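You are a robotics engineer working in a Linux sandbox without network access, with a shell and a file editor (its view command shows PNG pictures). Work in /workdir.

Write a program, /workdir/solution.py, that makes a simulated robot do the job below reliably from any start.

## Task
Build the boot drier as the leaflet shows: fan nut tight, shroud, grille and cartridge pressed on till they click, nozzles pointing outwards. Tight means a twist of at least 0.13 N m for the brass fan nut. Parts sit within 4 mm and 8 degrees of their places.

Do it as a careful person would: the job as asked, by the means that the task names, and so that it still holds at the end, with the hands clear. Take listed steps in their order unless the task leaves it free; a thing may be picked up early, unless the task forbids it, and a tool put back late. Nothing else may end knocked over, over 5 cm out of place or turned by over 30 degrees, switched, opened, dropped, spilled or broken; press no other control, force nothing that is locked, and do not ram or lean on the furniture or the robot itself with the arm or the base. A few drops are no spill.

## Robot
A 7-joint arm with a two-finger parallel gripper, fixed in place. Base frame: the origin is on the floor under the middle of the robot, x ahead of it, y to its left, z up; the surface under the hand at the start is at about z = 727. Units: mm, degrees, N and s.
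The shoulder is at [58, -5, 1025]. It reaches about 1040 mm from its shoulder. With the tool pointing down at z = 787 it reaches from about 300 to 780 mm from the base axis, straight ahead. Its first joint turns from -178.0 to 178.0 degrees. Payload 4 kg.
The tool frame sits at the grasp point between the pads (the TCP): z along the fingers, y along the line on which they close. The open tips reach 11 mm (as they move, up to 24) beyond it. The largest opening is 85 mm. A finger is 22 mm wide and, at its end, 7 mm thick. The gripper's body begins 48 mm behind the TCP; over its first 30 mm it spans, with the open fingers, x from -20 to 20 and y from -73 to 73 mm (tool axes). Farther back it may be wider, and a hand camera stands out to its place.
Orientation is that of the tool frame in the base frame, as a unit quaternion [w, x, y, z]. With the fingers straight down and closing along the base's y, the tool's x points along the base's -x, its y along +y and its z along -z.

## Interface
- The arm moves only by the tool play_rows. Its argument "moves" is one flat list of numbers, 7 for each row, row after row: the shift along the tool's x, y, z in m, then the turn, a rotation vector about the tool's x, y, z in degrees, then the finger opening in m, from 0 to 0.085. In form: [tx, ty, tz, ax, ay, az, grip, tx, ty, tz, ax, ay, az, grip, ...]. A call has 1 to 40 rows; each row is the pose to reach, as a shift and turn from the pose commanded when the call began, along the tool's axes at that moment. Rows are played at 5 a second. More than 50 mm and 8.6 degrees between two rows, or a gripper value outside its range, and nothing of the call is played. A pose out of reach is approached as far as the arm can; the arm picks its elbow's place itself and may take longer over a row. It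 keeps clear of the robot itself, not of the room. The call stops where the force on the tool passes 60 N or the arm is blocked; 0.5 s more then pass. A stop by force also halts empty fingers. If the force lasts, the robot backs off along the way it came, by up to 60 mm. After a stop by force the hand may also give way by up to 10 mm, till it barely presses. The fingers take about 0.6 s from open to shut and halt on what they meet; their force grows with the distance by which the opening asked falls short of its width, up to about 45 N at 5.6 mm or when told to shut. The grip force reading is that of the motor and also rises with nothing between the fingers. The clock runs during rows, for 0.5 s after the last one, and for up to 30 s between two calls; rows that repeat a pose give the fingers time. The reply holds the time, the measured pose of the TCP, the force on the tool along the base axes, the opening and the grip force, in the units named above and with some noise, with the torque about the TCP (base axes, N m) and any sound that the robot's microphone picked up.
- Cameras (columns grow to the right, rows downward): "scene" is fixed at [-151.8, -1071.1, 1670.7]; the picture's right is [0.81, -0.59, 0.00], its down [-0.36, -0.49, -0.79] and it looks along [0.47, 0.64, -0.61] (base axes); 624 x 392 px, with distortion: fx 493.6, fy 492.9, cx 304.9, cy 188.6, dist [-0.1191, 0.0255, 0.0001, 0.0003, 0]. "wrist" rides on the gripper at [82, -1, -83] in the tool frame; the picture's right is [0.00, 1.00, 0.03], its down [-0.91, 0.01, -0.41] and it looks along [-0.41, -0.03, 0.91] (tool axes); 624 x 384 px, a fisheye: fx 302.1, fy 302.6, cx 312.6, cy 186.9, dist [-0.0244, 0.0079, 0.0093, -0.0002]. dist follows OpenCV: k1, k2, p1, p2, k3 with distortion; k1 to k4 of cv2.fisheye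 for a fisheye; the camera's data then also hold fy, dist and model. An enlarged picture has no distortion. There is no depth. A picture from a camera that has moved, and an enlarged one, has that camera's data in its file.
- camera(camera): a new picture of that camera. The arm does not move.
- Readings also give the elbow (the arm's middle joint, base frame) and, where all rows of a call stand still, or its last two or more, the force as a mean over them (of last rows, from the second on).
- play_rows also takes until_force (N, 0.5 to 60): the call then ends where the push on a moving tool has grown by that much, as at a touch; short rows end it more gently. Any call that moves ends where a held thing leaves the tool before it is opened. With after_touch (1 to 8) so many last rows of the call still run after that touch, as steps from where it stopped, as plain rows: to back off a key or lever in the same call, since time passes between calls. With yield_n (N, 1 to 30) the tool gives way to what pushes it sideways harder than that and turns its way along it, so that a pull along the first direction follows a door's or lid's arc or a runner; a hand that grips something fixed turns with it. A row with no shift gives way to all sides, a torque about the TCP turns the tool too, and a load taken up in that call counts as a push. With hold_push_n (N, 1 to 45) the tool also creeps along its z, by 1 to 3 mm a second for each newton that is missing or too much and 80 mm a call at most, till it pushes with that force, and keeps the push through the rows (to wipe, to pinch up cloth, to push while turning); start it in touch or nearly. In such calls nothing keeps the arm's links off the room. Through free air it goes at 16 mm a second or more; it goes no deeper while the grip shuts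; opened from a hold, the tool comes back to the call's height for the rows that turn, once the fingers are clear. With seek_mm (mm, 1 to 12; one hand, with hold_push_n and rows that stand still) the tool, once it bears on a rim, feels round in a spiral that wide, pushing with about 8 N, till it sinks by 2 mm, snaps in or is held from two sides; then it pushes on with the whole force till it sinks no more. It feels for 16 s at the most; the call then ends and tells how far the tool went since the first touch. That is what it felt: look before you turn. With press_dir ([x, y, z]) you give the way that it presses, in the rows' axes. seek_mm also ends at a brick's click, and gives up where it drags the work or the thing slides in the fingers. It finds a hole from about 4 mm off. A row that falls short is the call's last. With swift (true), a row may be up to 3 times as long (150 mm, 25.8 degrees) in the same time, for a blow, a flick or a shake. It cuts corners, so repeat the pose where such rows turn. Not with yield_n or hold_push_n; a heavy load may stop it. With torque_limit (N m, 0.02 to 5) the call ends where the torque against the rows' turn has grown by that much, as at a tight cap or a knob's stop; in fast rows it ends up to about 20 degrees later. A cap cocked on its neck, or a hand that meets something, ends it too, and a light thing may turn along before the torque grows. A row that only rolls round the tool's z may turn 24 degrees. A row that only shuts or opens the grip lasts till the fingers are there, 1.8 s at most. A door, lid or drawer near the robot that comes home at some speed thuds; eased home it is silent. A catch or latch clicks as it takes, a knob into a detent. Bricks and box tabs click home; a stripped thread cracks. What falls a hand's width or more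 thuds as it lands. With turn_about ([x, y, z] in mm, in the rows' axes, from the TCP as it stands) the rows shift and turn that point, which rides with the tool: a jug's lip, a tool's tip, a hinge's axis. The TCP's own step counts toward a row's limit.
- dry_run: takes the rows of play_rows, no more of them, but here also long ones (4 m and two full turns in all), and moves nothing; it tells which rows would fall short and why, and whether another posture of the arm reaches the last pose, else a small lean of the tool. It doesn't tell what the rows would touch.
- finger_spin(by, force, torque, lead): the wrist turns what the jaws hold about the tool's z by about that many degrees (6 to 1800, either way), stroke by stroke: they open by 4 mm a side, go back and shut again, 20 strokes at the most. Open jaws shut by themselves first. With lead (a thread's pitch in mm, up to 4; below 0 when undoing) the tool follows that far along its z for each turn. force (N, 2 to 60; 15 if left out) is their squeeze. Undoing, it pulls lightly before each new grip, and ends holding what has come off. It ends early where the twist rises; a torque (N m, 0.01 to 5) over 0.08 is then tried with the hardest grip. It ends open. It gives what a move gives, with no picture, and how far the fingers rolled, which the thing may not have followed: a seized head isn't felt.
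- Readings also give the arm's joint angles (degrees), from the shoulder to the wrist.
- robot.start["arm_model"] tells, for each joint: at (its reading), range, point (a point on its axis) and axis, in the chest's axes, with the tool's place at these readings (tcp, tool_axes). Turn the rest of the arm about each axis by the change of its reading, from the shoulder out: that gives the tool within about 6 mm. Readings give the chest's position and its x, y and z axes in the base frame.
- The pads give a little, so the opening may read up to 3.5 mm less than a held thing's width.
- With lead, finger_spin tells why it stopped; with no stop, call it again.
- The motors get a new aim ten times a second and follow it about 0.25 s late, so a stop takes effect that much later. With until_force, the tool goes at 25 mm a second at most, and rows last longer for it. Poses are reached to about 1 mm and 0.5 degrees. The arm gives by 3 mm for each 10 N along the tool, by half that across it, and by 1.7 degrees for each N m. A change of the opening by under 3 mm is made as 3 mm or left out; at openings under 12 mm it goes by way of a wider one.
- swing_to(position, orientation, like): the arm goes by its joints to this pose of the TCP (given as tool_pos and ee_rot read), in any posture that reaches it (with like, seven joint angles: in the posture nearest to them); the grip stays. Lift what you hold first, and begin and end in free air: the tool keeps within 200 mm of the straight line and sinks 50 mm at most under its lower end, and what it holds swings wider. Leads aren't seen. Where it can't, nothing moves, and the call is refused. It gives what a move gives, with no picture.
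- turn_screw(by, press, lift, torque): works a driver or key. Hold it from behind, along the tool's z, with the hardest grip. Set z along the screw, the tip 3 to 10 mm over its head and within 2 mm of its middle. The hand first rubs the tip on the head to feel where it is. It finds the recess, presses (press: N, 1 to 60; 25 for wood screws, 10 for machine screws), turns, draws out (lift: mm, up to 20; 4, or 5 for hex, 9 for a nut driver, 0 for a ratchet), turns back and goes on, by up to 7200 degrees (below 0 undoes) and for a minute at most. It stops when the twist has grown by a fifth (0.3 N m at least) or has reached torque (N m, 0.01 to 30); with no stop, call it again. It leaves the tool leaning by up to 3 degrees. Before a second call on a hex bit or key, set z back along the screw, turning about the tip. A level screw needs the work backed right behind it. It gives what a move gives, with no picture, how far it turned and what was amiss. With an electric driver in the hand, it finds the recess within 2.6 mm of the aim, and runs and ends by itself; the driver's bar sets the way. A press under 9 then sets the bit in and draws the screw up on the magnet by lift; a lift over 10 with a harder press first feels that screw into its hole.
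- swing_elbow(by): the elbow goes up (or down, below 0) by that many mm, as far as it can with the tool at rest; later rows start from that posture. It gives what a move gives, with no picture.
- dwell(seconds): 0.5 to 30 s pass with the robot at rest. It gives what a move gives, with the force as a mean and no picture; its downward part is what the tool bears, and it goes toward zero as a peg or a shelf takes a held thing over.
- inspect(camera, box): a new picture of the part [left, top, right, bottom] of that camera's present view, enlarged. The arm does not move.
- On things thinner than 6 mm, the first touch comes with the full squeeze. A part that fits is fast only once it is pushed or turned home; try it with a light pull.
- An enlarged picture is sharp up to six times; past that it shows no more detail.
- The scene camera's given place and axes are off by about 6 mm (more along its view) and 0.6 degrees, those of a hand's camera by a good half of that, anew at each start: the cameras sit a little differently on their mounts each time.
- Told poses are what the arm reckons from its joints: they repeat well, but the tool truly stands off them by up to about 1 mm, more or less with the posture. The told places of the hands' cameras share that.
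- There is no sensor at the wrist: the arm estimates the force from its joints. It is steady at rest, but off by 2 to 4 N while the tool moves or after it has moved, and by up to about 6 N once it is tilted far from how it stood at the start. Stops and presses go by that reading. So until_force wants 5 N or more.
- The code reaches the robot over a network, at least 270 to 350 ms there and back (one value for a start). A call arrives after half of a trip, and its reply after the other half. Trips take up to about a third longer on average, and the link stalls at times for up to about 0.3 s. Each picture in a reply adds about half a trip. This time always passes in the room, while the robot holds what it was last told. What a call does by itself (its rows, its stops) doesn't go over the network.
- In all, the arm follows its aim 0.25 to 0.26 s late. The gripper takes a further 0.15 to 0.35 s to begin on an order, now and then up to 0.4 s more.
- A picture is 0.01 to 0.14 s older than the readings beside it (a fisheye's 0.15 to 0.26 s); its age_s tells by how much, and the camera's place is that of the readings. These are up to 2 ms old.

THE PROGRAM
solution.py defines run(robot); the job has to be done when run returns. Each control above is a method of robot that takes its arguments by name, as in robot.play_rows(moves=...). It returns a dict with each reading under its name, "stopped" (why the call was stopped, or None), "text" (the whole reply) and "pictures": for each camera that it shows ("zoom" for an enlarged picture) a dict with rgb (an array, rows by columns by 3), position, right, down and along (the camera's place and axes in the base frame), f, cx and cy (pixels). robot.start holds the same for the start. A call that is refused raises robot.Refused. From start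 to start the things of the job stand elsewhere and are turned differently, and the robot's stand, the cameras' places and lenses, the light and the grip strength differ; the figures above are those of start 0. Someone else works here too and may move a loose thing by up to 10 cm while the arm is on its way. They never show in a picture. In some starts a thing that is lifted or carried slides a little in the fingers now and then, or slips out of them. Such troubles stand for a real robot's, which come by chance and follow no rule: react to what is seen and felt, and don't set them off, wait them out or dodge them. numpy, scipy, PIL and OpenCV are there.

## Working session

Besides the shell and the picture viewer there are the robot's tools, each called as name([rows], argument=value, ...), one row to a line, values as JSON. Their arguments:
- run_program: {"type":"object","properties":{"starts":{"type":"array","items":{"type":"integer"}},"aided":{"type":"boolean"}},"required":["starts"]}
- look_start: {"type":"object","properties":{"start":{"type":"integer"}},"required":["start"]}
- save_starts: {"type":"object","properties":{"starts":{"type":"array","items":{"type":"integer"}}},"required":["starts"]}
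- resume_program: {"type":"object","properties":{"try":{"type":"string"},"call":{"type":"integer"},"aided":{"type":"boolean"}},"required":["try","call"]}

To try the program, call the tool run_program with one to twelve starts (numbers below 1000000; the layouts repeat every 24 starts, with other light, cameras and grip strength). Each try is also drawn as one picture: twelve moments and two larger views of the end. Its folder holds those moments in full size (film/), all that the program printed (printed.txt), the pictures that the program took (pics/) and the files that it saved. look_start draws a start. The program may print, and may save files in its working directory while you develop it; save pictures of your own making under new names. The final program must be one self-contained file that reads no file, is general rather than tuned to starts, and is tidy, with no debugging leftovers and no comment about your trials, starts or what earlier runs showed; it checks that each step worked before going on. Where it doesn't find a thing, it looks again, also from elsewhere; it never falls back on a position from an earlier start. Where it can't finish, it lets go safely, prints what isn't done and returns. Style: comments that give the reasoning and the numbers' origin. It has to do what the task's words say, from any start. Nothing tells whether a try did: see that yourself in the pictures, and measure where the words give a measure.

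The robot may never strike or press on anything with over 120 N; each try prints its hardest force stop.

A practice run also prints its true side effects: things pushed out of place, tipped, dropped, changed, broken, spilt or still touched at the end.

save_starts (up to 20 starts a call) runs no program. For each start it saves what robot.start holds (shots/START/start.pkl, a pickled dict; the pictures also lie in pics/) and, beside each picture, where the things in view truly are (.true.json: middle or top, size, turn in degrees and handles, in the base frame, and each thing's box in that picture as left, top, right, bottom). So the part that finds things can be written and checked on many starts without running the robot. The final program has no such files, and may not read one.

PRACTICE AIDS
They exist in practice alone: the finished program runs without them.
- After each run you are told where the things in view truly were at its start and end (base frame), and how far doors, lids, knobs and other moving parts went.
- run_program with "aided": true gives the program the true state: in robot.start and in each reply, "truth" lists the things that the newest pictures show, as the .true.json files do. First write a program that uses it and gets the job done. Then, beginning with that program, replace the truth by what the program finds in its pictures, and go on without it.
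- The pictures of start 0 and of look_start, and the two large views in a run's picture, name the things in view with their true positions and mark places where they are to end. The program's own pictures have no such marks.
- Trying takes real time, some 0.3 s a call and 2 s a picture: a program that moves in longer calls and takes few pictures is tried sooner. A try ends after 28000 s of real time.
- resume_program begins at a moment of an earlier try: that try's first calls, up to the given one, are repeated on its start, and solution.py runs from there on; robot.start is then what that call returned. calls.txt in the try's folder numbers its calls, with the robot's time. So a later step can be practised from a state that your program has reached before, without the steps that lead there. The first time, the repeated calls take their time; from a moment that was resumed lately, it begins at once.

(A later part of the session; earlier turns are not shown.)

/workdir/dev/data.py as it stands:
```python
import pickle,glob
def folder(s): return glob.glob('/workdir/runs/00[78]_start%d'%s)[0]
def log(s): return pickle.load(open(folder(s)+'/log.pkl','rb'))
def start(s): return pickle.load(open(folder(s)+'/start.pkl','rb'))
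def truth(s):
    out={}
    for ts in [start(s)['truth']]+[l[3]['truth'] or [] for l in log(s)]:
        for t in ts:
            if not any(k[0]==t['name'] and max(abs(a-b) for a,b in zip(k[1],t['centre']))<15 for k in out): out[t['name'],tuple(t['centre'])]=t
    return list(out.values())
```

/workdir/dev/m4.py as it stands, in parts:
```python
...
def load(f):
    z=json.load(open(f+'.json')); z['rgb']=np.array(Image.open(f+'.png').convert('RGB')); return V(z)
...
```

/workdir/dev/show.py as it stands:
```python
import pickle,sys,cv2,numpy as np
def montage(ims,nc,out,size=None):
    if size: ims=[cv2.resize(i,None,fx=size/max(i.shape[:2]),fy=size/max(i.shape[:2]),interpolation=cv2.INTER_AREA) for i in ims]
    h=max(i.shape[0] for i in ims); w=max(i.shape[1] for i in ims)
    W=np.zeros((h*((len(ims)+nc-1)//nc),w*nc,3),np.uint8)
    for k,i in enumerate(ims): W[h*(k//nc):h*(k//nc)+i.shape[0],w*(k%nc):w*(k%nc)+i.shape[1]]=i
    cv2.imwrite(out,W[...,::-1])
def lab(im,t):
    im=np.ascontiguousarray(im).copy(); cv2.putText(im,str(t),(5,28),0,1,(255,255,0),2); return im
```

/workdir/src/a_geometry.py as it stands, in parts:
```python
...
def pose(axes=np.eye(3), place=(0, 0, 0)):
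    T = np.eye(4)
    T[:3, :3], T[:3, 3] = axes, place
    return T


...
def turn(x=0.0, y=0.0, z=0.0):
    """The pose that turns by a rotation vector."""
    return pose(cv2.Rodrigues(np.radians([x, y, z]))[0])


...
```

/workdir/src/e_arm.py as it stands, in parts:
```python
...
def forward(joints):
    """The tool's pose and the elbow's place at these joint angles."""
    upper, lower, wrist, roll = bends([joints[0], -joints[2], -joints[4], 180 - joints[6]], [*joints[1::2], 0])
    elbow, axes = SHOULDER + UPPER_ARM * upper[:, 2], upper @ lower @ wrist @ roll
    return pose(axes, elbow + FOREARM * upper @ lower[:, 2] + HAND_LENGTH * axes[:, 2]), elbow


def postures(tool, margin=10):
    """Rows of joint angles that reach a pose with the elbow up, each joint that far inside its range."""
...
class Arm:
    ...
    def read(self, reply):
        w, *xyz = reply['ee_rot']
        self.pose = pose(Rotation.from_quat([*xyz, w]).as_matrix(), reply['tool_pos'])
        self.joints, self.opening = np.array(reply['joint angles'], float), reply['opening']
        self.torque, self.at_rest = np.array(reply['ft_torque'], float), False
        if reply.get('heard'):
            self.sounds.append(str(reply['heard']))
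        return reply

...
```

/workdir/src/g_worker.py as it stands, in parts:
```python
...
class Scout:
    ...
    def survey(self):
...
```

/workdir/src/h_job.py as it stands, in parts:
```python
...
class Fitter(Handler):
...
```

```bash
cd /workdir && cat src/d_scene.py; cat runs/021_start105/printed.txt; ls runs/021_start105/pics | wc -l
```

```text
# ---------------------------------------------------------------------------
# The scene: what is known of the things on the table.
# ---------------------------------------------------------------------------

# Scores of a match. A thing that is there gets 0.5 to 0.85; clutter seldom gets more than 0.35.
SURE, LIKELY = 0.55, 0.38
# The room in which strangers are mapped: its lowest corner (z over the mat), its cells and their number.
MAP_CORNER, MAP_CELL, MAP_SIZE = np.array([0, -900, 10]), np.array([15, 15, 30]), (84, 121, 16)
TALLEST_STRANGER = 12  # layers of the map, or 340 mm


def levelled(kind, where, within):
    """The pose laid flat on the nearest face, if that lies within so many degrees."""
    up = where[2, :3]
    faces = [*np.eye(3), *-np.eye(3)] if kind.folds else [UP, -UP, unit(up * (1, 1, 0))]
    face = max(faces, key=lambda f: f @ up)
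    if angle_between(face, up) > within:
        return where
    return turn_about(apply(where, kind.shape.middle), aligning(where[:3, :3] @ face, UP)) @ where


def credit(thing, views, others):
    """From 0 to 1: whether the thing has its kind's colour all over, and more than one view shows most of it."""
    suits, skin = [np.zeros(1)], thing.skin[::3]
    for view in views:
        if view.covers(thing.middle, 0):
            x, y = view.project(skin[view.shows(skin, others)]).round().astype(int).T
            bright = view.image[y, x].mean(1) / np.median(view.image[::16, ::16])
            shade = {'light': ramp(bright, 0.7, 1.1), 'dark': ramp(bright, 1.3, 0.9)}.get(thing.kind.colour, 1)
            suits.append(view.likeness(thing.kind.colour)[y, x] * shade)
    suits = np.concatenate(suits)
    return ramp(suits.mean(), 0.4, 0.75) * ramp(len(suits) / len(skin), 0.2, 1.5)


def overlap(a, b):
    """Whether two things claim the same room."""
    apart = np.linalg.norm(a.middle - b.middle)
    return apart < 15 or apart < a.kind.shape.radius + b.kind.shape.radius and np.mean(a.distance(b.skin) < -1) > 0.04


def best_rough(kind, poses, views):
    """The pose that suits views best which may be some mm off, as a thing; None if none does."""
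    found = [Thing(kind, where, Match(kind, where, views, (), 8).score(blur=3)) for where in poses]
    return max((thing for thing in found if thing.score > LIKELY), key=lambda thing: thing.score, default=None)


def find_base(views, level):
    """The base, which stands near that level. Only its middle tells its ends apart, so both ways round are tried."""
    poses = []
    for _, where, view in proposals(BASE, views, [], level + DECK, lean=40)[:3]:
        for yaw in (0, 180):
            start, _ = in_depth(BASE, levelled(BASE, where, 50) @ turn(z=yaw), view.eye, views, (), 60)
            poses.append(fit(BASE, start, views, (), (20, 12, 8, 4))[0])
    return best_rough(BASE, poses, views)


def find_mat(views, base):
    """The mat has nearly the table's colour, so it is found by its larger rack, from which it runs under the base."""
    poses = []
    for _, where, view in proposals(RACK, views, [], base.pose[2, 3] + RACK.shape.middle[2], lean=40)[:4]:
        where, _ = in_depth(RACK, levelled(RACK, where, 50), view.eye, views, (), 20)
        where, _ = fit(RACK, where, views, (), (12, 8, 4), LEVEL)
        where = min((where @ turn_about(RACK.shape.middle, (0, 0, yaw)) for yaw in (0, 180)), key=lambda T: gap(T, base.pose)[0])
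        poses.append(fit(MAT, where, views, (), (15, 10, 6), LEVEL)[0])
    return best_rough(MAT, poses, views)


class Scene:
    def __init__(self, mat, base):
        self.mat, self.base, self.parts = mat, base, []
        self.strangers = np.full(MAP_SIZE, 100.0)
        self.hints = []  # finds that were too poor to be believed
        self.failures = []  # poses of the tool at which a grip went wrong

    @property
    def level(self):
        return self.mat.pose[2, 3]

    def things(self, *but):
        return [thing for thing in (self.mat, self.base, *self.parts) if thing not in but]

    def loose(self, kind):
        return [part for part in self.parts if part.kind is kind and not part.built_in]

    def doubtful(self):
        return [part for part in self.parts if part.score < SURE and not part.built_in]

    def missing(self, kind):
        return kind.count - sum(part.kind is kind for part in self.parts)

    def move(self, thing, where):
        """Corrects a thing's pose. The base takes along all that is on it."""
        for part in [part for part in self.parts if thing is self.base and self.on_base(part)]:
            part.pose = where @ inverse(thing.pose) @ part.pose
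        thing.pose = where

    def over_base(self, points):
        return np.all(np.abs(apply(inverse(self.base.pose), points)[..., :2]) < BASE.shape.bounds[1][:2] + 10, -1)

    def on_base(self, part):
        return self.over_base(part.middle) and apply(inverse(self.base.pose), part.skin)[:, 2].min() > DECK - 10

    def height(self, points):
        """How far points are from the mat or the table."""
        slab = MAT.shape.solids[0]
        return np.minimum(slab.own_distance(apply(slab.into @ inverse(self.mat.pose), points)),
                          points[..., 2] - self.level + MAT_HEIGHT)

    def from_mat(self, points):
        """How far points lie beside the mat."""
        return length(np.maximum(np.abs(apply(inverse(self.mat.pose), points)[..., :2]) - np.divide(MAT_SIZE, 2), 0))

    def footing(self, thing, others):
        """1 if the thing can rest where it is seen, 0 if nothing known props it up, -1 if it is sunk in."""
        skin = thing.skin
        clear = self.height(skin)
        if clear.min() < -4:
            return -1
        holes = [self.mat.pose @ hole for hole in RACK_HOLES] + [self.base.pose @ s @ shift(z=DECK) for s in SOCKETS]
        holes += [o.pose @ shift(z=o.kind.height - SPIGOT) for o in others if o.kind in (LONG, SHORT)]
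        if any(gap(hole, thing.pose)[0] < 6 for hole in holes):
            return 1
        for other in others:
            if np.linalg.norm(other.middle - thing.middle) < other.kind.shape.radius + thing.kind.shape.radius:
                clear = np.minimum(clear, other.distance(skin))
        if np.mean(clear < -4) > 0.03:
            return -1
        feet = skin[clear < 3.5, :2].astype(np.float32)
        return int(len(feet) > 0 and cv2.pointPolygonTest(cv2.convexHull(feet), skin.mean(0)[:2].tolist(), True) > -6)

    def best_of(self, kind, rough, views, others):
        """Fits several rough poses of one thing and gives the thing that explains the most, if any."""
        starts, radius = [], kind.shape.radius
        for where, eye in rough:
            # A thing's outline looks much alike from its two ends.
            flipped = where @ turn_about(kind.shape.middle, (180, 0, 0))
            for start in (levelled(kind, where, 25), levelled(kind, flipped, 25), where):
                if start[2, 2] > 0.99 or start[:3, 2] @ where[:3, 2] > 0 or len(starts) == 1:
                    if not any(np.all(np.less(difference(kind, start, s), (radius / 4, 10))) for s, _ in starts):
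                        starts.append((start, eye))
            if len(starts) >= 10:
                break
        # A rough pose may be sunk into what it lies on, so that must not hide it yet.
        parts, ranked = [o for o in others if o.kind not in (MAT, BASE)], []
        for start, eye in starts:
            where, score = in_depth(kind, start, eye, views, parts, 24)
            flat = np.allclose(levelled(kind, where, 25), where)
            sunk = -min(self.height(apply(where, kind.shape.corners)).min(), 0)
            ranked.append((score + 0.08 * flat - 0.015 * sunk, where, flat))
        ranked.sort(key=lambda r: -r[0])
        most, best, fitted = -np.inf, None, []
        for score, where, flat in ranked[:6]:
            if score < max(0.28, 0.7 * ranked[0][0]):
                break
            trust = doubt(10, (0.5, 0.5, 15) if flat else 15)
            where, _ = fit(kind, where, views, parts, (radius / 7 + 1, radius / 10 + 1), trust)
            if any(np.all(np.less(difference(kind, where, other), (1.5, 3))) for other in fitted):
                continue
            fitted.append(where)
            if kind is NUT and where[2, 2] < 0:  # its two ends are alike
                where = where @ turn_about(kind.shape.middle, (180, 0, 0))
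            thing = Thing(kind, *fit(kind, where, views, others, (radius / 10 + 1, radius / 20 + 1, 2)))
            footing = self.footing(thing, others)
            evidence = Match(kind, thing.pose, views, others, 2).evidence() * (1 if footing else 0.6)
            thing.score = (thing.score - 0.1 * (1 - footing)) * credit(thing, views, others)
            if footing >= 0 and evidence > most:
                most, best = evidence, thing
        return best

    def in_racks(self, kind, views, others):
        """The things that stand in the racks, where too little of their outline shows for a search."""
        for hole in RACK_HOLES if kind in PEGS else ():
            poses = [self.mat.pose @ hole @ turn(z=90 * k) for k in range(4 // kind.folds)]
            scores = [Match(kind, where, views, others, 6).score(blur=2.5) for where in poses]
            if max(scores) > 0.3:
                thing = Thing(kind, *fit(kind, poses[np.argmax(scores)], views, others, (6, 4, 2), doubt(2, 3)))
                thing.score *= credit(thing, views, others)
                yield thing

    def admit(self, thing):
        """Takes in a new find unless a better one claims its room, or its kind has enough better ones."""
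        rivals = [part for part in self.parts if overlap(thing, part)]
        if thing.score > LIKELY and all(thing.score > rival.score and not rival.built_in for rival in rivals):
            self.parts = [part for part in self.parts if part not in rivals] + [thing]
            if self.missing(thing.kind) < 0:
                self.parts.remove(min(self.loose(thing.kind), key=lambda part: part.score))
        elif thing.score > LIKELY / 3 and not rivals:
            self.hints.append(thing)

    def find(self, kind, views, level, within):
        """Searches the views for things of a kind that lie about at a level, while any is missing or doubtful."""
        def wanted():
            return self.missing(kind) + sum(part.kind is kind for part in self.doubtful())

        for thing in self.in_racks(kind, views, self.things(*self.doubtful())) if wanted() else ():
            self.admit(thing)
        if not wanted():
            return
        rough, tries, known = [], 8 + 4 * wanted(), self.things(*self.doubtful())
        for _, where, view in proposals(kind, views, known, level + 0.7 * kind.shape.middle[2], within=within):
            way = apply(where, kind.shape.middle) - view.eye
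            lowest = np.min(kind.shape.skin @ where[2, :3]) + where[2, 3]
            rough.append((shift(*way * (level - lowest) / way[2]) @ where, view.eye))
        spots = np.reshape([apply(where, kind.shape.middle)[:2] for where, _ in rough], (-1, 2))
        left = np.ones(len(rough), bool)
        while left.any() and tries > 0 and wanted():
            group = left & (np.linalg.norm(spots - spots[left][0], axis=1) < 0.4 * kind.shape.radius + 4)
            left &= ~group
            thing = self.best_of(kind, itertools.compress(rough, group), views, self.things(*self.doubtful()))
            tries -= 1 if thing else 0.25
            if thing:
                self.admit(thing)

    def update(self, views, within):
        """Measures anew the loose parts that two of the views show, forgets those that are gone and seeks the rest."""
        for part in [part for part in self.parts if not part.built_in]:
            others = self.things(part)
            if sum(view.shows(part.skin[::5], others).mean() > 0.7 for view in views) >= 2:
                part.pose, score = fit(part.kind, part.pose, views, others, (5, 3, 2), doubt(3, 4))
                part.score = (score - 0.1 * (1 - self.footing(part, others))) * credit(part, views, others)
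                if part.score < LIKELY:
                    self.parts.remove(part)
        for height, kind in itertools.product((0, DECK), PARTS):
            self.find(kind, views, self.level + height, self.over_base if height else within)

    def bare(self, view):
        """A mask of what is surely no stranger: the kit, and the table as far as it runs from the mat with no edge."""
        x, y = view.project(view.eye + 100 * loose_edges(view, None, [self.mat])[0]).round().astype(int).T
        known = view.silhouettes(self.things())
        fences = known.copy()
        fences[y, x] = 1
        _, labels, facts, _ = cv2.connectedComponentsWithStats(1 - cv2.dilate(fences, None, iterations=4), connectivity=4)
        ring = apply(self.mat.pose, outline(np.divide(MAT_SIZE, 2) + 25, 30, 5)[0] - MAT_HEIGHT * UP)
        x, y = view.project(ring[view.shows(ring)]).round().astype(int).T
        table = np.bincount(labels[y, x], view.likeness('grey')[y, x], len(facts)) > 5
        table &= facts[:, cv2.CC_STAT_AREA] > 3000
        table[0] = False
        bare = cv2.dilate(table[labels].astype(np.uint8), None, iterations=5) | cv2.dilate(known, None, iterations=12)
        return bare > cv2.dilate(view.silhouettes([]), None, iterations=13)

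    def map_strangers(self, views):
        """Carves out the room that the leaflet and other things may fill: all that no view looks through."""
        points = np.indices(MAP_SIZE).reshape(3, -1).T * MAP_CELL + MAP_CORNER + self.level * UP
        covered, seen, free = np.zeros((3, len(points)), bool)
        for view in views:
            inside = np.flatnonzero(view.shows(points) & (points[:, 2] < view.eye[2] - 100))
            shown = inside[view.shows(points[inside], self.things(self.mat))]
            x, y = view.project(points[shown]).round().astype(int).T
            covered[inside], seen[shown], free[shown[self.bare(view)[y, x]]] = True, True, True
        # Things stand on the table, so all is free above a free point. Between the mat and the robot stands nothing.
        filled = (seen | ~covered).reshape(MAP_SIZE) & ~np.logical_or.accumulate(free.reshape(MAP_SIZE), 2)
        corners = np.vstack([apply(self.mat.pose, MAT.shape.corners)[:, :2], (0, 500), (0, -500)])
        beyond = np.ones(MAP_SIZE[1::-1], np.uint8)
        cv2.fillConvexPoly(beyond, cv2.convexHull(((corners - MAP_CORNER[:2]) / MAP_CELL[:2]).round().astype(np.int32)), 0)
        filled = ndimage.binary_opening(filled & (beyond.T > 0)[..., None], np.ones((2, 2, 1)))
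        filled[..., TALLEST_STRANGER:] = False
        outside, inside = (ndimage.distance_transform_edt(f, MAP_CELL) for f in (~filled, filled))
        self.strangers = outside - np.maximum(inside - MAP_CELL[0], 0) - MAP_CELL[0] / 2

    def from_strangers(self, points):
        cells = (points - MAP_CORNER - self.level * UP) / MAP_CELL
        return ndimage.map_coordinates(self.strangers, cells.T, order=1, mode='nearest')

    def in_the_open(self, points):
        """Which points lie near the mat and not within a tall stranger: the leaflet is full of pictures of parts."""
        return (self.from_mat(points) < 250) & (self.from_strangers(points * (1, 1, 0) + (self.level + 130) * UP) > -10)
50
```

```bash
cd /workdir && cat src/c_vision.py; ls runs/021_start105/pics | head -4; cat runs/021_start105/pics/$(ls runs/021_start105/pics | grep json | head -1)
```

```text
# ---------------------------------------------------------------------------
# Vision. A thing is found by matching its outline, as seen from all sides,
# against the edges of a picture. It is measured by moving its model until the
# model's edges lie on those of all pictures that show it.
# ---------------------------------------------------------------------------

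# Hue range (degrees) and least saturation of the coloured things, once the table is made grey.
COLOURS = {'orange': (10, 50, 0.30), 'yellow': (30, 70, 0.25), 'wood': (15, 60, 0.15), 'green': (100, 170, 0.25),
           'blue': (175, 230, 0.15), 'purple': (250, 320, 0.20)}
BINS = 8  # directions of an edge
TILE = 16  # a search covers so many cells each way at a time


def ramp(value, zero, one):
    return np.clip((value - zero) / (one - zero), 0, 1)


def sample(image, at):
    at = at.astype(np.float32)
    return cv2.remap(image, at[..., 0], at[..., 1], cv2.INTER_LINEAR, borderMode=cv2.BORDER_REPLICATE)


class View:
    """An enlarged picture of the hand camera, which is free of distortion, and the hand that is in it."""

    def __init__(self, picture, mount_error, white, gripper):
        u, _, vt = np.linalg.svd(np.c_[picture['right'], picture['down'], picture['along']])
        self.told = pose(u @ vt, picture['position'])
        self.frame = self.told @ mount_error
        # The told centre counts from the picture's corner, OpenCV from the middle of the first pixel.
        self.f, self.centre = picture['f'], np.array([picture['cx'], picture['cy']]) - 0.5
        self.rgb, self.white, self.gripper = np.asarray(picture['rgb']), white, gripper
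        self.size = np.array(self.rgb.shape[1::-1])
        self.image = cv2.GaussianBlur(self.rgb.astype(np.float32), (0, 0), 0.8)
        self.grain = np.percentile(np.linalg.norm(self.image[::3, 2:] - self.image[::3, :-2], axis=2), 40) + 0.5
        self.colours = {}

    @property
    def eye(self):
        return self.frame[:3, 3]

    def project(self, points):
        p = apply(inverse(self.frame), points)
        return p[..., :2] / np.maximum(p[..., 2:], 1) * self.f + self.centre

    def rays(self, pixels):
        return unit(np.c_[(pixels - self.centre) / self.f, np.ones(len(pixels))] @ self.frame[:3, :3].T)

    def covers(self, point, radius):
        """Whether a part of this ball is in the picture."""
        distance = length(point - self.eye)
        return distance < 2 * radius or np.all(np.abs(self.project(point) - self.size / 2) < self.size / 2 + radius * self.f / distance)

    def shows(self, points, others=()):
        """Which points are in the picture and behind neither the hand nor one of the other things."""
        at = self.project(points)
        seen = np.all((at > 3) & (at < self.size - 4), 1)
        sight = unit(points - self.eye)
        for other in (self.gripper, *others):
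            way = other.middle - self.eye
            near = seen & (way @ way - (sight @ way) ** 2 < other.kind.shape.radius ** 2)
            if near.any():
                into = inverse(other.pose)
                depth = -0.7 if other is self.gripper else 1.0
                seen[near] = ~other.kind.marks.hides(apply(into, points[near]), apply(into, self.eye), depth)
        return seen

    def inset(self, shape, where, pixels):
        """How far pixels lie inside a shape's silhouette."""
        inset = np.full(len(pixels), -np.inf)
        for corners in shape.hulls:
            hull = cv2.convexHull(self.project(apply(where, corners)).astype(np.float32))[:, 0].astype(float)
            sides = np.roll(hull, -1, 0) - hull
            real = length(sides) > 0.05
            inward = unit(sides[real, ::-1] * (-1, 1))
            inset = np.maximum(inset, np.min(pixels @ inward.T - np.sum(hull[real] * inward, 1), 1, initial=np.inf))
        return inset

    def silhouettes(self, things):
        """A mask of these things and the fingers."""
        mask = np.zeros(self.size[::-1], np.uint8)
        shown = [(t.kind.shape, t.pose) for t in things if self.covers(t.middle, t.kind.shape.radius)]
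        for shape, where in (*shown, (self.gripper.kind.marks, self.gripper.pose)):
            for corners in shape.hulls:
                hull = np.clip(self.project(apply(where, corners)), -3e4, 3e4).astype(np.int32)
                cv2.fillConvexPoly(mask, cv2.convexHull(hull), 1)
        return mask

    def likeness(self, colour):
        """How well each pixel suits a colour, from 0 to 1."""
        if colour not in self.colours:
            hue, saturation, value = cv2.split(cv2.cvtColor((self.image / self.white + 8).astype(np.float32),
                                                            cv2.COLOR_RGB2HSV))
            if colour in COLOURS:
                low, high, least = COLOURS[colour]
                suits = ramp(np.minimum(hue - low, high - hue), -8, 0) * ramp(saturation, least / 2, least)
                # Where the colour's strongest channel is burnt out, hue and saturation say nothing against it.
                suits = np.maximum(suits, 0.9 * ramp(self.image[..., round((low + high) / 240) % 3], 240, 250))
            else:
                suits = ramp(saturation, 0.45, 0.3) if colour else np.ones_like(value)
            self.colours[colour] = suits
        return self.colours[colour]

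    def edgels(self):
        """Pixel, unit gradient and strength of each point on an edge of the picture."""
        dx, dy = (cv2.Sobel(self.image, cv2.CV_32F, *order) for order in ((1, 0), (0, 1)))
        y, x = np.nonzero(cv2.Canny(dx.astype(np.int16), dy.astype(np.int16), 8 * self.grain, 16 * self.grain,
                                    L2gradient=True))
        dx, dy = dx[y, x], dy[y, x]
        angle = np.arctan2(2 * np.sum(dx * dy, 1), np.sum(dx * dx - dy * dy, 1)) / 2
        step = np.sqrt(np.sum(dx * dx + dy * dy, 1)) / 4
        return np.c_[x, y].astype(float), np.c_[np.cos(angle), np.sin(angle)], self.strength(step)

    def strength(self, step):
        """The weight, from 0 to 1, of a step in colour across two pixels."""
        return step ** 2 / (step ** 2 + (3 * self.grain) ** 2)

    def contour(self, shape, where, others):
        p, t = shape.contour(apply(inverse(where), self.eye))
        p, t = apply(where, p), t @ where[:3, :3].T
        # Points that fall together in the picture count once.
        apart = np.unique(np.round(self.project(p) / 2) @ (1, 1e5), return_index=True)[1]
        seen = apart[self.shows(p[apart], others)]
        return p[seen], t[seen]

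    def edges_beside(self, shape, where, others, colour, reach):
        """For each visible edge point of a model: the way across, and where the picture has edges along that way."""
        p, t = self.contour(shape, where, others)
        if len(p) < 6:
            return None
        across = unit(np.cross(t, p - self.eye))
        at = self.project(p)
        per_mm, along = self.project(p + across) - at, 2 * unit(self.project(p + t) - at)[:, None]
        pixel = 1 / np.median(length(per_mm))
        last = max(int(reach / pixel), 3) + 2
        offsets = np.arange(-last, last + 1) * pixel
        line = at[:, None] + per_mm[:, None] * offsets[:, None]
        before, here, after = (sample(self.image, line + side * along) for side in (-1, 0, 1))
        mean = (before + here + after) / 3
        step = length(mean[:, 2:] - mean[:, :-2])
        a, b, c = step[:, :-2], step[:, 1:-1], step[:, 2:]
        askew = length(after - before)[:, 2:-2]
        weights = ((b > a) & (b >= c)) * self.strength(b) * ramp(askew / (b + self.grain), 1.1, 0.6)
        # An edge has the thing's colour on one side; that of the silhouette has it inside, and seldom outside too.
        inset, beside = self.inset(shape, where, np.r_[at, at + unit(per_mm)]).reshape(2, -1)
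        outer = inset < 0.1
        suits = sample(self.likeness(colour), line)
        inside, outside = np.where((beside > inset)[:, None], (suits[:, 4:], suits[:, :-4]), (suits[:, :-4], suits[:, 4:]))
        weights *= 0.15 + 0.85 * np.where(outer[:, None], inside * (1 - 0.3 * outside * (colour in COLOURS)),
                                          np.maximum(inside, outside))
        offsets = offsets[2:-2] + pixel * np.clip((c - a) / np.maximum(2 * (2 * b - a - c), 1e-6), -1, 1)
        # Of several edges the boldest draws most.
        pulls = weights * np.sqrt(b / np.max(b * (weights > 0.2) + self.grain, 1, keepdims=True))
        best = np.argsort(-pulls * (1 - 0.5 * np.abs(offsets) / (last * pixel)), 1)[:, :6]
        # An edge just inside the silhouette can't be told from it.
        clear = outer | (inset > 2.5)
        return [v[clear] for v in (p, across, outer, np.full(len(p), pixel), np.tile(self.frame, (len(p), 1, 1)),
                                   *(np.take_along_axis(v, best, 1) for v in (offsets, weights, pulls)))]


class Match:
    """The visible edge points of a model at one pose, each with the picture's edges beside it (offsets in mm)."""

    def __init__(self, kind, where, views, others, reach, shape=None):
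        self.pivot = apply(where, kind.shape.middle)
        parts = [[np.zeros((0, *size)) for size in ((3,), (3,), (), (), (4, 4), (6,), (6,), (6,))]]
        for view in views:
            if view.covers(self.pivot, 0.7 * kind.shape.radius):
                parts.append(view.edges_beside(shape or kind.shape, where, others, kind.colour, reach))
        self.gather(filter(None, parts))
        # How each point moves across its edge as the thing shifts (mm) and turns (degrees) about its middle.
        self.slopes = np.c_[self.across, np.radians(np.cross(self.points - self.pivot, self.across))]

    def gather(self, parts):
        self.columns = [np.concatenate(column) for column in zip(*parts)]
        self.points, self.across, self.outer, self.pixel, self.frames, self.offsets, self.weights, self.pulls = self.columns

    def agreement(self, moved=0.0, blur=0.3):
        """For each point: how well it lies on an edge."""
        width = np.hypot(blur, 0.8 * self.pixel)[:, None]
        return np.max(self.weights * np.exp(-0.5 * ((self.offsets - np.reshape(moved, (-1, 1))) / width) ** 2), 1)

    def score(self, moved=0.0, blur=0.3):
        """The share of the model's edges that the pictures show. Inner ones are often faint and count half."""
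        counts = 0.5 + 0.5 * self.outer
        return counts @ self.agreement(moved, blur) / (counts.sum() + 8)

    def evidence(self):
        """Grows with each point on an edge and falls with each that finds none: this compares rival poses."""
        return np.sum(self.agreement() - 0.2 - 0.15 * self.outer)

    def solve(self, slopes, blurs, trust, drift):
        """The change that brings the points onto edges, drawn ever more narrowly to the nearest ones.

        `trust` is the information matrix of what was known before, `drift` the change made since.
        """
        change = np.zeros(slopes.shape[1])
        for blur in blurs:
            width = np.hypot(blur, 0.5 * self.pixel)
            pull = self.pulls * np.exp(-0.5 * ((self.offsets - (slopes @ change)[:, None]) / width[:, None]) ** 2)
            total = pull.sum(1) + 1e-9
            # Neighbours on one edge err alike, so about four of them make one measurement.
            weight = total / (total + 0.3) / width ** 2 / 4
            change = np.linalg.solve(slopes.T @ (slopes * weight[:, None]) + trust,
                                     slopes.T @ (weight * np.sum(pull * self.offsets, 1) / total) - trust @ drift)
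        return change


def moved(where, pivot, change):
    where = shift(*change[:3]) @ turn_about(pivot, change[3:6]) @ where
    return shift(*where[:3, 3]) @ turn(*rotation_vector(where))  # built anew, so that rounding errors don't pile up


def doubt(shifts, turns, axes=np.eye(3)):
    """The information matrix for these standard deviations along and about some axes."""
    both = np.kron(np.eye(2), axes)
    return both @ np.diag(1 / np.r_[np.broadcast_to(shifts, 3), np.broadcast_to(turns, 3)] ** 2) @ both.T


LEVEL = doubt(10, (0.05, 0.05, 10))  # for what lies flat


def fit(kind, where, views, others=(), reaches=(6, 3, 1.5), trust=doubt(10, 15), shape=None):
    """Moves a model onto the edges within each reach in turn. Gives its pose and its score."""
    drift, score = np.zeros(6), 0.0
    for reach in reaches:
        match = Match(kind, where, views, others, reach, shape)
        change = match.solve(match.slopes, reach * np.array([0.5, 0.5, 0.4, 0.3, 0.25, 0.2, 0.15]), trust, drift)
        where, drift, score = moved(where, match.pivot, change), drift + change, match.score(match.slopes @ change)
    return where, score


def calibrate(scene, views, error):
    """Finds how the camera truly sits on its mount: only then do views from far and near agree on the mat and the base."""
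    things, drift = (scene.mat, scene.base), np.zeros(18)
    trust = linalg.block_diag(LEVEL, doubt(20, 5), doubt((4, 4, 6), 0.5))
    for reach in (12, 10, 8, 6, 4, 3, 3, 2, 1.5):
        matches = [Match(t.kind, t.pose, views, scene.things(t), reach, t.kind.shape if reach > 6 else t.kind.marks) for t in things]
        both = copy.copy(matches[0])
        both.gather(match.columns for match in matches)
        lever = np.radians(np.cross(both.points - both.frames[:, :3, 3], both.across))
        mount = np.hstack([-np.einsum('nij,ni->nj', both.frames[:, :3, :3], v) for v in (both.across, lever)])
        slopes = np.c_[linalg.block_diag(*(match.slopes for match in matches)), mount]
        change = both.solve(slopes, reach * np.array([0.5, 0.5, 0.4, 0.3, 0.25, 0.2]), trust, drift)
        for thing, match, own in zip(things, matches, change.reshape(3, 6)):
            thing.pose, thing.score = moved(thing.pose, match.pivot, own), match.score()
        error, drift = error @ shift(*change[12:15]) @ turn(*change[15:]), drift + change
        for view in views:
            view.frame = view.told @ error
    return error


@functools.lru_cache(None)
def templates(kind, lean):
    """The kind's outline from every side within `lean` of its top and at every roll, on a grid of cells.

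    Gives a sparse matrix with one row for each, their rotations into the camera's axes, the size
    of a cell and the number of cells from the middle to the border.
    """
    shape, count, side = kind.shape, 48, 14
    cell = shape.radius / (side - 1.5)
    turns, columns, runs = [], [], []
    for polar in np.arange(0, lean + 1, 15 if kind.folds == ROUND else 18):
        round_about = 360 / kind.folds if kind.folds else 0
        for azimuth in spaced(0, round_about, 20 / max(np.sin(np.radians(polar)), 0.01)):
            camera = shift(*shape.middle) @ turn(z=azimuth) @ turn(y=polar) @ shift(z=450) @ turn(x=180)
            p, t = shape.contour(camera[:3, 3])
            run = np.cumsum(length(np.cross(t, camera[:3, 2])))
            some = np.searchsorted(run, spaced(0, run[-1], run[-1] / count))
            a, b = ((q[:, 0] + 1j * q[:, 1]) * 450 / q[:, 2] / cell
                    for q in (apply(inverse(camera), p[some] + ahead * t[some]) for ahead in (0, 1)))
            for roll in spaced(0, 360, 10 if kind.folds else 10 / max(np.sin(np.radians(polar)), 0.01)):
                spin = np.exp(1j * np.radians(roll))
                x, y = (np.clip(np.round(part(a * spin)), -side, side) + side for part in (np.real, np.imag))
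                way = np.round(np.angle((b - a) * spin) / np.pi * BINS) % BINS
                columns.append((way * (2 * side + 1) + y) * (2 * side + 1) + x)
                turns.append((turn(z=roll) @ inverse(camera))[:3, :3])
                runs.append(run[-1])
    rows = np.repeat(np.arange(len(turns)), count)
    # A side with few edges is the more easily matched by chance, so it counts for less.
    worth = np.repeat((np.array(runs) / max(runs)) ** 0.3 / count, count).astype(np.float32)
    matrix = sparse.csr_matrix((worth, (rows, np.concatenate(columns).astype(int))),
                               (len(turns), BINS * (2 * side + 1) ** 2))
    return matrix, np.array(turns), cell, side


def loose_edges(view, colour, known):
    """Rays to both ends, and the strength, of each bit of edge in that colour which no known thing explains."""
    at, normal, strength = view.edgels
    x, y = at.astype(int).T
    strength = strength * cv2.dilate(view.likeness(colour), None, iterations=2)[y, x]
    explained = view.silhouettes(thing for thing in known if thing.kind not in (MAT, BASE, DISH))
    for thing in known:
        if view.covers(thing.middle, thing.kind.shape.radius):
            p, t = view.contour(thing.kind.shape, thing.pose, ())
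            cv2.polylines(explained, np.round(view.project(np.stack([p - 2 * t, p + 2 * t], 1))).astype(np.int32), False, 1)
    keep = (strength > 0.25) & (cv2.dilate(explained, None)[y, x] == 0)
    return view.rays(at[keep]), view.rays(at[keep] + normal[keep, ::-1] * (-1, 1)), strength[keep]


def match_tile(kind, lean, view, edges, middle):
    """The poses near a point at which the kind's outline suits the loose edges best, with their scores."""
    matrix, turns, cell, side = templates(kind, lean)
    distance = np.linalg.norm(middle - view.eye)
    axes = turn(*aligning(view.frame[:3, 2], middle - view.eye))[:3, :3] @ view.frame[:3, :3]
    width = TILE + 2 * side
    near = edges[0] @ axes[:, 2] > np.cos(0.72 * width * cell / distance)
    edges = [values[near] for values in edges]
    a, b = ((rays @ axes[:, :2]) / (rays @ axes[:, 2:]) * distance / cell for rays in edges[:2])
    index = np.round(a + width // 2).astype(int)
    inside = np.all((index >= 0) & (index < width), 1)
    way = np.round(np.arctan2(*(b - a)[inside].T[::-1]) / np.pi * BINS).astype(int) % BINS
    field = np.zeros((BINS, width, width), np.float32)
    np.maximum.at(field, (way, index[inside, 1], index[inside, 0]), edges[2][inside])
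    if field.max(0).sum() < 35:
        return []
    # The templates are coarse, so an edge also counts a little in the next direction and the next cell.
    for axis in range(3):
        field = np.maximum(field, 0.6 * ndimage.maximum_filter1d(field, 3, axis, mode='nearest' if axis else 'wrap'))
    # In a tangle of edges every outline finds some, so the tangle's own level is taken off.
    field -= 0.6 * ndimage.uniform_filter(field.mean(0), 5)
    windows = np.lib.stride_tricks.sliding_window_view(field, (TILE, TILE), (1, 2))
    scores = matrix @ windows.reshape(-1, TILE * TILE)
    cells, best = scores.argmax(1), scores.max(1)
    found = []
    for i in np.argsort(-best)[:25]:
        if best[i] > max(0.3, 0.75 * best.max()):
            place = middle + axes[:, :2] @ (np.array(divmod(cells[i], TILE)[::-1]) - TILE // 2) * cell
            found.append((best[i], pose(axes @ turns[i], place) @ shift(*-kind.shape.middle), view))
    return found


def proposals(kind, views, known, level, lean=180, within=lambda points: True):
    """Rough poses of a kind, best first, wherever the views show loose edges near a level."""
    found, stride, tiles = [], TILE * templates(kind, lean)[2], {}
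    for view in views:
        edges = loose_edges(view, kind.colour, known)
        rays = edges[0][edges[0][:, 2] < -0.3]
        spots = view.eye + rays * (level - view.eye[2]) / rays[:, 2:]
        spots = spots[np.broadcast_to(within(spots), len(spots))]
        around = [np.round(spots[:, :2] / stride + step) @ (1, 1j) for step in itertools.product((-0.3, 0.3), repeat=2)]
        for tile, count in zip(*np.unique(around, return_counts=True)):
            if count > 30:
                tiles.setdefault((tile.real * stride, tile.imag * stride, level), []).append((view, edges))
    for middle, seen in tiles.items():
        # The two views that have the tile nearest to their middle will do.
        for view, edges in sorted(seen, key=lambda s: length(s[0].project(middle) - s[0].size * (0.5, 0.45)))[:2]:
            found += match_tile(kind, lean, view, edges, np.array(middle))
    return sorted(found, key=lambda f: -f[0])


def difference(kind, A, B):
    """Distance and angle between two poses of a kind, but for its symmetry."""
    distance = np.linalg.norm(apply(A, kind.shape.middle) - apply(B, kind.shape.middle))
    if kind.folds == ROUND:
        return distance, angle_between(A[:3, 2], B[:3, 2])
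    return distance, min(gap(A @ turn(z=360 * k / kind.folds), B)[1] for k in range(kind.folds))


def in_depth(kind, where, eye, views, others, span):
    """Slides a pose along the line of sight of the view that proposed it until the other views agree."""
    match = Match(kind, where, views, others, 0.7 * span)
    way = unit(match.pivot - eye)
    blur = kind.shape.radius / 30 + 0.5
    score, depth = max((match.score(match.across @ way * depth, blur) - 0.02 * abs(depth) / span, depth)
                       for depth in spaced(-span, span, blur))
    return shift(*way * depth) @ where, score
000_scene.json
000_scene.png
000_wrist.json
000_wrist.png
{"position": [305.5, 667.8, 1515.6], "right": [-0.9459, -0.3243, 0.0], "down": [-0.2337, 0.6815, -0.6935], "along": [0.2249, -0.656, -0.7205], "f": 363.7, "cx": 323.5, "cy": 192.9, "fy": 364.1, "dist": [-0.0803, 0.0243, 0.0007, -0.0005, 0], "model": "radial", "age_s": 0.094}
```

```bash
cd /workdir/dev && cat > r105.py <<'EOF'
import faulthandler; faulthandler.enable(); faulthandler.dump_traceback_later(400)
from lib import *
import json,resource
d='/workdir/runs/021_start105/pics/'
def pic(f):
    p=json.load(open(f)); p['rgb']=cv2.imread(f[:-5]+'.png')[...,::-1].copy(); return p
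Z=sorted(glob.glob(d+'*zoom*.json')); print(len(Z))
first=open('/workdir/runs/021_start105/moves.txt').readline(); print(first)
class R:
    class Refused(Exception): pass
    def __init__(s):
        w=pic(d+'000_wrist.json'); cam=pose(np.c_[w['right'],w['down'],w['along']],w['position'])
        s.T=pose(turn(y=180)[:3,:3],np.array(w['position'])-turn(y=180)[:3,:3]@(82,-1,-83)); s.q=min(postures(s.T),key=awkwardness); s.i=0
        s.start=s.rep(); s.start['pictures']={'wrist':w}
    def rep(s):
        x,y,z,w=Rotation.from_matrix(s.T[:3,:3]).as_quat(); return {'ee_rot':[w,x,y,z],'tool_pos':s.T[:3,3],'joint angles':s.q,'opening':85.,'ft_torque':[0,0,0],'stopped':None}
    def swing_to(s,position,orientation,like):
        w,*v=orientation; s.T=pose(Rotation.from_quat([*v,w]).as_matrix(),position); s.q=np.array(like); return s.rep()
    def dwell(s,seconds): return s.rep()
    def play_rows(s,**k): print('rows'); return s.rep()
    def inspect(s,**k):
        print(s.i,resource.getrusage(0).ru_maxrss//1024,'MB',flush=True); s.i+=1; return {'pictures':{'zoom':pic(Z[s.i-1])}}
f=Fitter(R()); f.survey()
EOF
OMP_NUM_THREADS=1 timeout 560 python r105.py 2>&1 | tail -30
```

```text
                   ~~~~~~~~^^
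  File "/workdir/src/g_worker.py", line 128, in survey
    self.search(PARTS, (400,))
    ~~~~~~~~~~~^^^^^^^^^^^^^^^
  File "/workdir/src/g_worker.py", line 144, in search
    self.study(studied[-1])
    ~~~~~~~~~~^^^^^^^^^^^^^
  File "/workdir/src/g_worker.py", line 132, in study
    self.scene.update(self.look_around(point, radius), self.scene.in_the_open)
                      ~~~~~~~~~~~~~~~~^^^^^^^^^^^^^^^
  File "/workdir/src/g_worker.py", line 89, in look_around
    views += self.look(point, radius, [
             ~~~~~~~~~^^^^^^^^^^^^^^^^^
        ((abs(aside) + abs(roll)) / 30 + abs(steeper) / 10 + farther / 60,
        ^^^^^^^^^^^^^^^^^^^^^^^^^^^^^^^^^^^^^^^^^^^^^^^^^^^^^^^^^^^^^^^^^^
         apply(shift(*point) @ turn(z=bearing(point) + side + aside) @ turn(y=lean - steeper), (200 + radius + farther) * UP),
         ^^^^^^^^^^^^^^^^^^^^^^^^^^^^^^^^^^^^^^^^^^^^^^^^^^^^^^^^^^^^^^^^^^^^^^^^^^^^^^^^^^^^^^^^^^^^^^^^^^^^^^^^^^^^^^^^^^^^^
         heading + roll)
         ^^^^^^^^^^^^^^^
        for aside, roll, steeper, farther in itertools.product(near, near, (10, 0, -10, -20), (0, 100))])
        ^^^^^^^^^^^^^^^^^^^^^^^^^^^^^^^^^^^^^^^^^^^^^^^^^^^^^^^^^^^^^^^^^^^^^^^^^^^^^^^^^^^^^^^^^^^^^^^^^
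  File "/workdir/src/g_worker.py", line 76, in look
    return [arm.picture(point, radius)]
            ~~~~~~~~~~~^^^^^^^^^^^^^^^
  File "/workdir/src/e_arm.py", line 168, in picture
    reply = self.robot.inspect(camera='wrist', box=np.r_[middle - half, middle + half].round().astype(int).tolist())
  File "/workdir/dev/r105.py", line 22, in inspect
    print(s.i,resource.getrusage(0).ru_maxrss//1024,'MB',flush=True); s.i+=1; return {'pictures':{'zoom':pic(Z[s.i-1])}}
                                                                                                             ~^^^^^^^
IndexError: list index out of range
```

```bash
cd /workdir && grep -n "" runs/021_start98/out.txt | sed -n '/#9[5-9][0-9] /,/#1387/p' | cut -c1-170 | head -120
```

```text
223:#950 2304s/2404 104_pick v144 0.62 [-0.48 -0.04  0.28] 1.71
224:#957 2318s/2419 held 0.7 0.7 [-0.42 -0.4  -1.57] [-0.37 -4.43  0.67]
225:#957 2318s/2419 105_seat v145 0.8 [ 0.01  0.27 -0.03] [ 0.01  0.   -0.01]
226:#964 2356s/2467 held 0.76 0.76 [-1.07  0.18  0.25] [-0.08 -1.95  0.19]
227:#964 2356s/2467 106_seat v146 0.69 [-0.7   0.25 -0.08] [-0.01  0.01 -0.24]
228:#968 2361s/2472 held 0.78 0.78 [-0.5   0.09 -1.25] [ 0.3  -1.29 -0.53]
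229:#968 2361s/2472 107_seat v147 0.63 [ 0.29  0.21 -0.05] [-0.01  0.    0.03]
230:#970 2366s/2476 off [ 0.55  0.44 -0.04] []
231:#975 2373s/2484 108_done v148 0.49 [ 3.32 -0.24  0.21] [-0.09  0.54  3.25]
232:#975 2373s/2484 plan nozzle 1.4 34 0.57 0.25 56 56 short duct
233:#982 2398s/2498 109_pick v149 0.55 [ 0.48 -0.82  0.13] 3.25
234:Trouble: the nozzle has slipped out of the fingers
235:#1002 2447s/2536 update 3 base 0.80 mat 0.73  MISSING []
236:#1002 2447s/2538 plan nozzle 3.64 34 6.06 44.97 56 56 mat
237:#1008 2462s/2549 110_pick v153 0.81 [ 0.23 -0.21  0.02] 0.3
238:#1019 2506s/2601 held 0.69 0.69 [ 0.45 -0.08  2.48] [-0.08  1.86  0.03]
239:#1019 2506s/2601 111_seat v154 0.7 [ 3.1  -1.   -0.03] [ 0.01 -0.    0.29]
240:#1024 2516s/2611 held 0.75 0.75 [-0.12  0.06 -0.23] [0.06 0.33 0.03]
241:#1024 2516s/2611 112_seat v155 0.75 [-0.05  0.93 -0.  ] [ 0.47  0.18 -1.09]
242:#1028 2521s/2618 held 0.65 0.65 [ 0.01  0.17 -0.44] [ 0.05  0.02 -0.02]
243:#1028 2521s/2618 113_seat v156 0.7 [-0.28  0.01  0.01] [-0.09 -0.09  0.29]
244:#1030 2529s/2630 off [-0.36 -0.22  0.92] []
245:#1034 2535s/2636 114_done v157 0.69 [ 0.04 -0.12  0.02] [-0.06 -0.02 -0.12]
246:#1045 2556s/2649 base 0.45 [0.29 1.61 4.64] [-0.97  0.71  0.15]
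247:#1045 2556s/2649 built grille 0.37 [-0.21 -0.99 -0.02] 0.0
248:#1045 2556s/2649 built drip dish 0.58 [-1.14 -3.11 -0.08] 0.06
249:#1045 2556s/2649 built drip dish 0.49 [ 0.46 -3.25 -0.06] 0.46
250:#1045 2556s/2649 built drip dish 0.57 [-1.22 -3.11 -0.1 ] 0.21
251:#1045 2556s/2649 built drip dish 0.52 [-0.02 -2.58 -0.05] 0.55
252:#1045 2556s/2649 built long duct 0.65 [-1.95 -3.31 -0.1 ] 1.61
253:#1045 2556s/2649 built long duct 0.59 [-1.38 -2.98 -0.08] 1.36
254:#1045 2556s/2649 built long duct 0.48 [-2.06 -3.3  -0.09] 1.38
255:#1045 2556s/2649 built long duct 0.57 [-1.24 -2.84 -0.08] 1.17
256:#1045 2556s/2649 built short duct 0.39 [-1.16 -4.59 -0.13] 0.72
257:#1045 2556s/2649 built short duct 0.4 [-1.61 -4.6  -0.11] 0.45
258:#1045 2556s/2649 built nozzle 0.61 [-3.21 -5.51 -0.1 ] 0.8
259:#1045 2556s/2649 built nozzle 0.14 [ 5.95 -2.88 -0.1 ] 0.54
260:#1045 2556s/2649 built nozzle 0.54 [-2.63 -5.74 -0.24] 1.19
261:#1045 2556s/2649 built nozzle 0.18 [-2.68  2.44 -0.03] 3.2
262:#1056 2576s/2662 base 0.41 [-0.34  1.1   0.14] [0.88 0.32 0.16]
263:#1056 2576s/2662 built grille 0.44 [-0.88 -3.54 -0.04] 0.0
264:#1056 2576s/2662 built drip dish 0.54 [-0.93 -3.15 -0.04] 0.07
265:#1056 2576s/2662 built drip dish 0.47 [ 0.41 -2.99 -0.01] 1.0
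266:#1056 2576s/2662 built drip dish 0.62 [-1.03 -3.19 -0.05] 0.23
267:#1056 2576s/2662 built drip dish 0.52 [-0.19 -2.42 -0.01] 0.57
268:#1056 2576s/2662 built long duct 0.72 [ 0.34  0.35 -0.02] 0.8
269:#1056 2576s/2663 built long duct 0.65 [ 0.03  0.76 -0.01] 0.46
270:#1056 2576s/2663 built long duct 0.62 [-0.18  0.2  -0.02] 0.75
271:#1056 2576s/2663 built long duct 0.59 [-0.38  0.88 -0.02] 0.81
272:#1056 2576s/2663 built short duct 0.33 [-0.36  2.26 -0.01] 0.36
273:#1056 2576s/2663 built short duct 0.39 [2.86 0.97 0.05] 0.55
274:#1056 2576s/2663 built nozzle 0.52 [-0.45  1.71 -0.03] 0.52
275:#1056 2576s/2663 built nozzle 0.53 [-0.92  1.8  -0.05] 0.65
276:#1069 2604s/2690 update 3 base 0.80 mat 0.73 noz 0.38 noz 0.47 MISSING []
277:#1080 2633s/2705 base 0.42 [ 2.95 -4.77 -4.45] [ 0.47 -0.86 -0.18]
278:#1080 2633s/2705 built grille 0.79 [-2.98  2.94 -0.06] 0.0
279:#1080 2633s/2705 built drip dish 0.6 [-2.54  2.7  -0.04] 0.2
280:#1080 2633s/2705 built drip dish 0.68 [-2.81  2.91 -0.05] 0.04
281:#1080 2633s/2705 built drip dish 0.67 [-2.7   2.6  -0.02] 0.0
282:#1080 2633s/2705 built drip dish 0.69 [-2.99  2.84 -0.04] 0.15
283:#1080 2633s/2706 built long duct 0.72 [-1.71  5.34 -0.07] 0.81
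284:#1080 2633s/2706 built long duct 0.76 [-1.83  4.76 -0.05] 0.89
285:#1080 2633s/2706 built long duct 0.6 [-0.92  5.7  -0.05] 0.84
286:#1080 2633s/2706 built long duct 0.59 [-1.58  4.86 -0.05] 0.62
287:#1080 2633s/2706 built short duct 0.68 [-1.12  8.38 -0.09] 0.24
288:#1080 2633s/2706 built short duct 0.14 [-4.34  0.01 -0.01] 1.28
289:#1080 2633s/2706 built nozzle 0.19 [-0.73  0.79  0.01] 0.77
290:#1080 2633s/2706 built nozzle 0.18 [-0.  -1.5  0. ] 0.96
291:#1093 2660s/2738 update 3 base 0.80 mat 0.73 sho 0.38 noz 0.38 noz 0.38 noz 0.38 MISSING ['nozzle']
292:#1104 2692s/2753 base 0.41 [-0.14 -0.46  0.58] [-0.19  0.08  0.02]
293:#1104 2692s/2753 built grille 0.81 [-3.07  2.8  -0.06] 0.01
294:#1104 2692s/2753 built drip dish 0.61 [-2.53  2.74 -0.03] 0.22
295:#1104 2692s/2753 built drip dish 0.65 [-2.69  2.97 -0.05] 0.01
296:#1104 2692s/2753 built drip dish 0.71 [-2.85  2.8  -0.02] 0.05
297:#1104 2692s/2754 built drip dish 0.67 [-2.91  3.05 -0.04] 0.19
298:#1104 2692s/2754 built long duct 0.72 [-0.41 -0.17  0.01] 0.2
299:#1104 2692s/2754 built long duct 0.81 [ 0.08  0.05 -0.  ] 0.64
300:#1104 2692s/2754 built long duct 0.66 [-0.62 -0.12  0.01] 0.72
301:#1104 2692s/2754 built long duct 0.54 [ 0.07 -0.09  0.  ] 0.08
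302:#1104 2692s/2754 built short duct 0.7 [ 0.08 -0.31 -0.  ] 0.45
303:#1115 2714s/2789 update 3 base 0.80 mat 0.73 sho 0.38 noz 0.38 MISSING ['nozzle']
304:#1126 2747s/2806 base 0.38 [ 0.08 -0.    0.53] [ 0.02 -0.06 -0.  ]
305:#1126 2747s/2806 built grille 0.81 [-2.95  2.78 -0.07] 0.01
306:#1126 2747s/2806 built drip dish 0.43 [-2.61 -0.71 -0.02] 0.05
307:#1126 2747s/2806 built drip dish 0.63 [-2.57  2.95 -0.04] 0.0
308:#1126 2747s/2806 built drip dish 0.7 [-2.9   2.87 -0.03] 0.06
309:#1126 2747s/2806 built drip dish 0.68 [-2.82  3.08 -0.04] 0.11
310:#1126 2747s/2806 built long duct 0.47 [-0.1  -0.09  0.01] 0.22
311:#1126 2747s/2806 built long duct 0.82 [ 0.14  0.01 -0.  ] 0.06
312:#1126 2747s/2806 built long duct 0.42 [-0.12 -0.11  0.01] 0.54
313:#1126 2747s/2806 built long duct 0.54 [-0.09 -0.2   0.  ] 0.26
314:#1126 2747s/2806 built short duct 0.72 [ 0.3  -0.11 -0.  ] 0.16
315:#1136 2768s/2839 update 3 base 0.80 mat 0.73 sho 0.38 noz 0.38 MISSING ['nozzle']
316:#1136 2768s/2840 plan nozzle 0.8 34 0.53 0.03 56 56 mat
317:#1141 2792s/2850 115_pick v185 0.69 [ 3.15  3.38 -0.05] 0.25
318:#1149 2808s/2864 held 0.69 0.69 [ 0.16 -0.26  1.85] [0.12 1.01 0.05]
319:#1149 2808s/2864 116_seat v186 0.75 [-1.2  -0.16 -0.1 ] [-0.01  0.    0.1 ]
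320:#1153 2813s/2868 held 0.72 0.72 [0.16 0.12 0.36] [-0.18  0.24 -0.05]
321:#1153 2813s/2868 117_seat v187 0.73 [ 0.13  0.18 -0.1 ] [-0.01  0.   -0.04]
322:#1155 2818s/2872 off [-1.09 -0.04  0.06] []
323:#1160 2825s/2878 118_done v188 0.6 [ 3.45 -0.05  0.15] [ 0.03  0.41 -0.02]
324:#1160 2825s/2879 plan short duct 0.55 32 0.51 0.15 54 54 long duct
325:#1165 2834s/2889 119_pick v189 0.16 [ 4.08 -0.78 -0.  ] 3.73
326:Trouble: the short duct is not where it was seen
327:#1176 2854s/2910 base 0.32 [ 2.63 -7.19 -1.1 ] [ 1.14 -0.14  3.48]
328:#1195 2888s/2929 base 0.37 [ 2.11 -1.64 -0.15] [-0.96  0.89  0.13]
329:#1214 2921s/2948 base 0.4 [ 3.14 -2.12  0.81] [-0.83  0.2  -0.05]
330:#1214 2921s/2948 built grille 0.82 [-2.11  3.45 -0.04] 0.0
331:#1214 2921s/2948 built drip dish 0.49 [-2.28  2.34 -0.04] 0.07
332:#1214 2921s/2948 built drip dish 0.72 [-2.07  2.76 -0.04] 0.01
333:#1214 2921s/2948 built drip dish 0.66 [-2.28  2.54  0.01] 0.04
334:#1214 2921s/2948 built drip dish 0.6 [-2.24  2.71  0.  ] 0.25
335:#1214 2921s/2948 built long duct 0.44 [ 0.41 -0.35  0.01] 1.06
336:#1214 2921s/2948 built long duct 0.76 [ 0.28 -0.68  0.02] 0.77
337:#1214 2921s/2948 built long duct 0.42 [ 0.16 -0.55  0.01] 0.91
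338:#1214 2921s/2948 built long duct 0.55 [ 0.72 -0.38  0.  ] 1.4
339:#1214 2921s/2948 built short duct 0.76 [ 0.88  0.73 -0.01] 1.1
340:#1225 2944s/2975 update 3 base 0.80 mat 0.73 noz 0.38 MISSING ['short duct', 'nozzle']
341:#1225 2944s/2975 noplan short duct
342:#1236 2977s/2996 update 3 base 0.80 mat 0.73 noz 0.38 MISSING ['short duct', 'nozzle']
```

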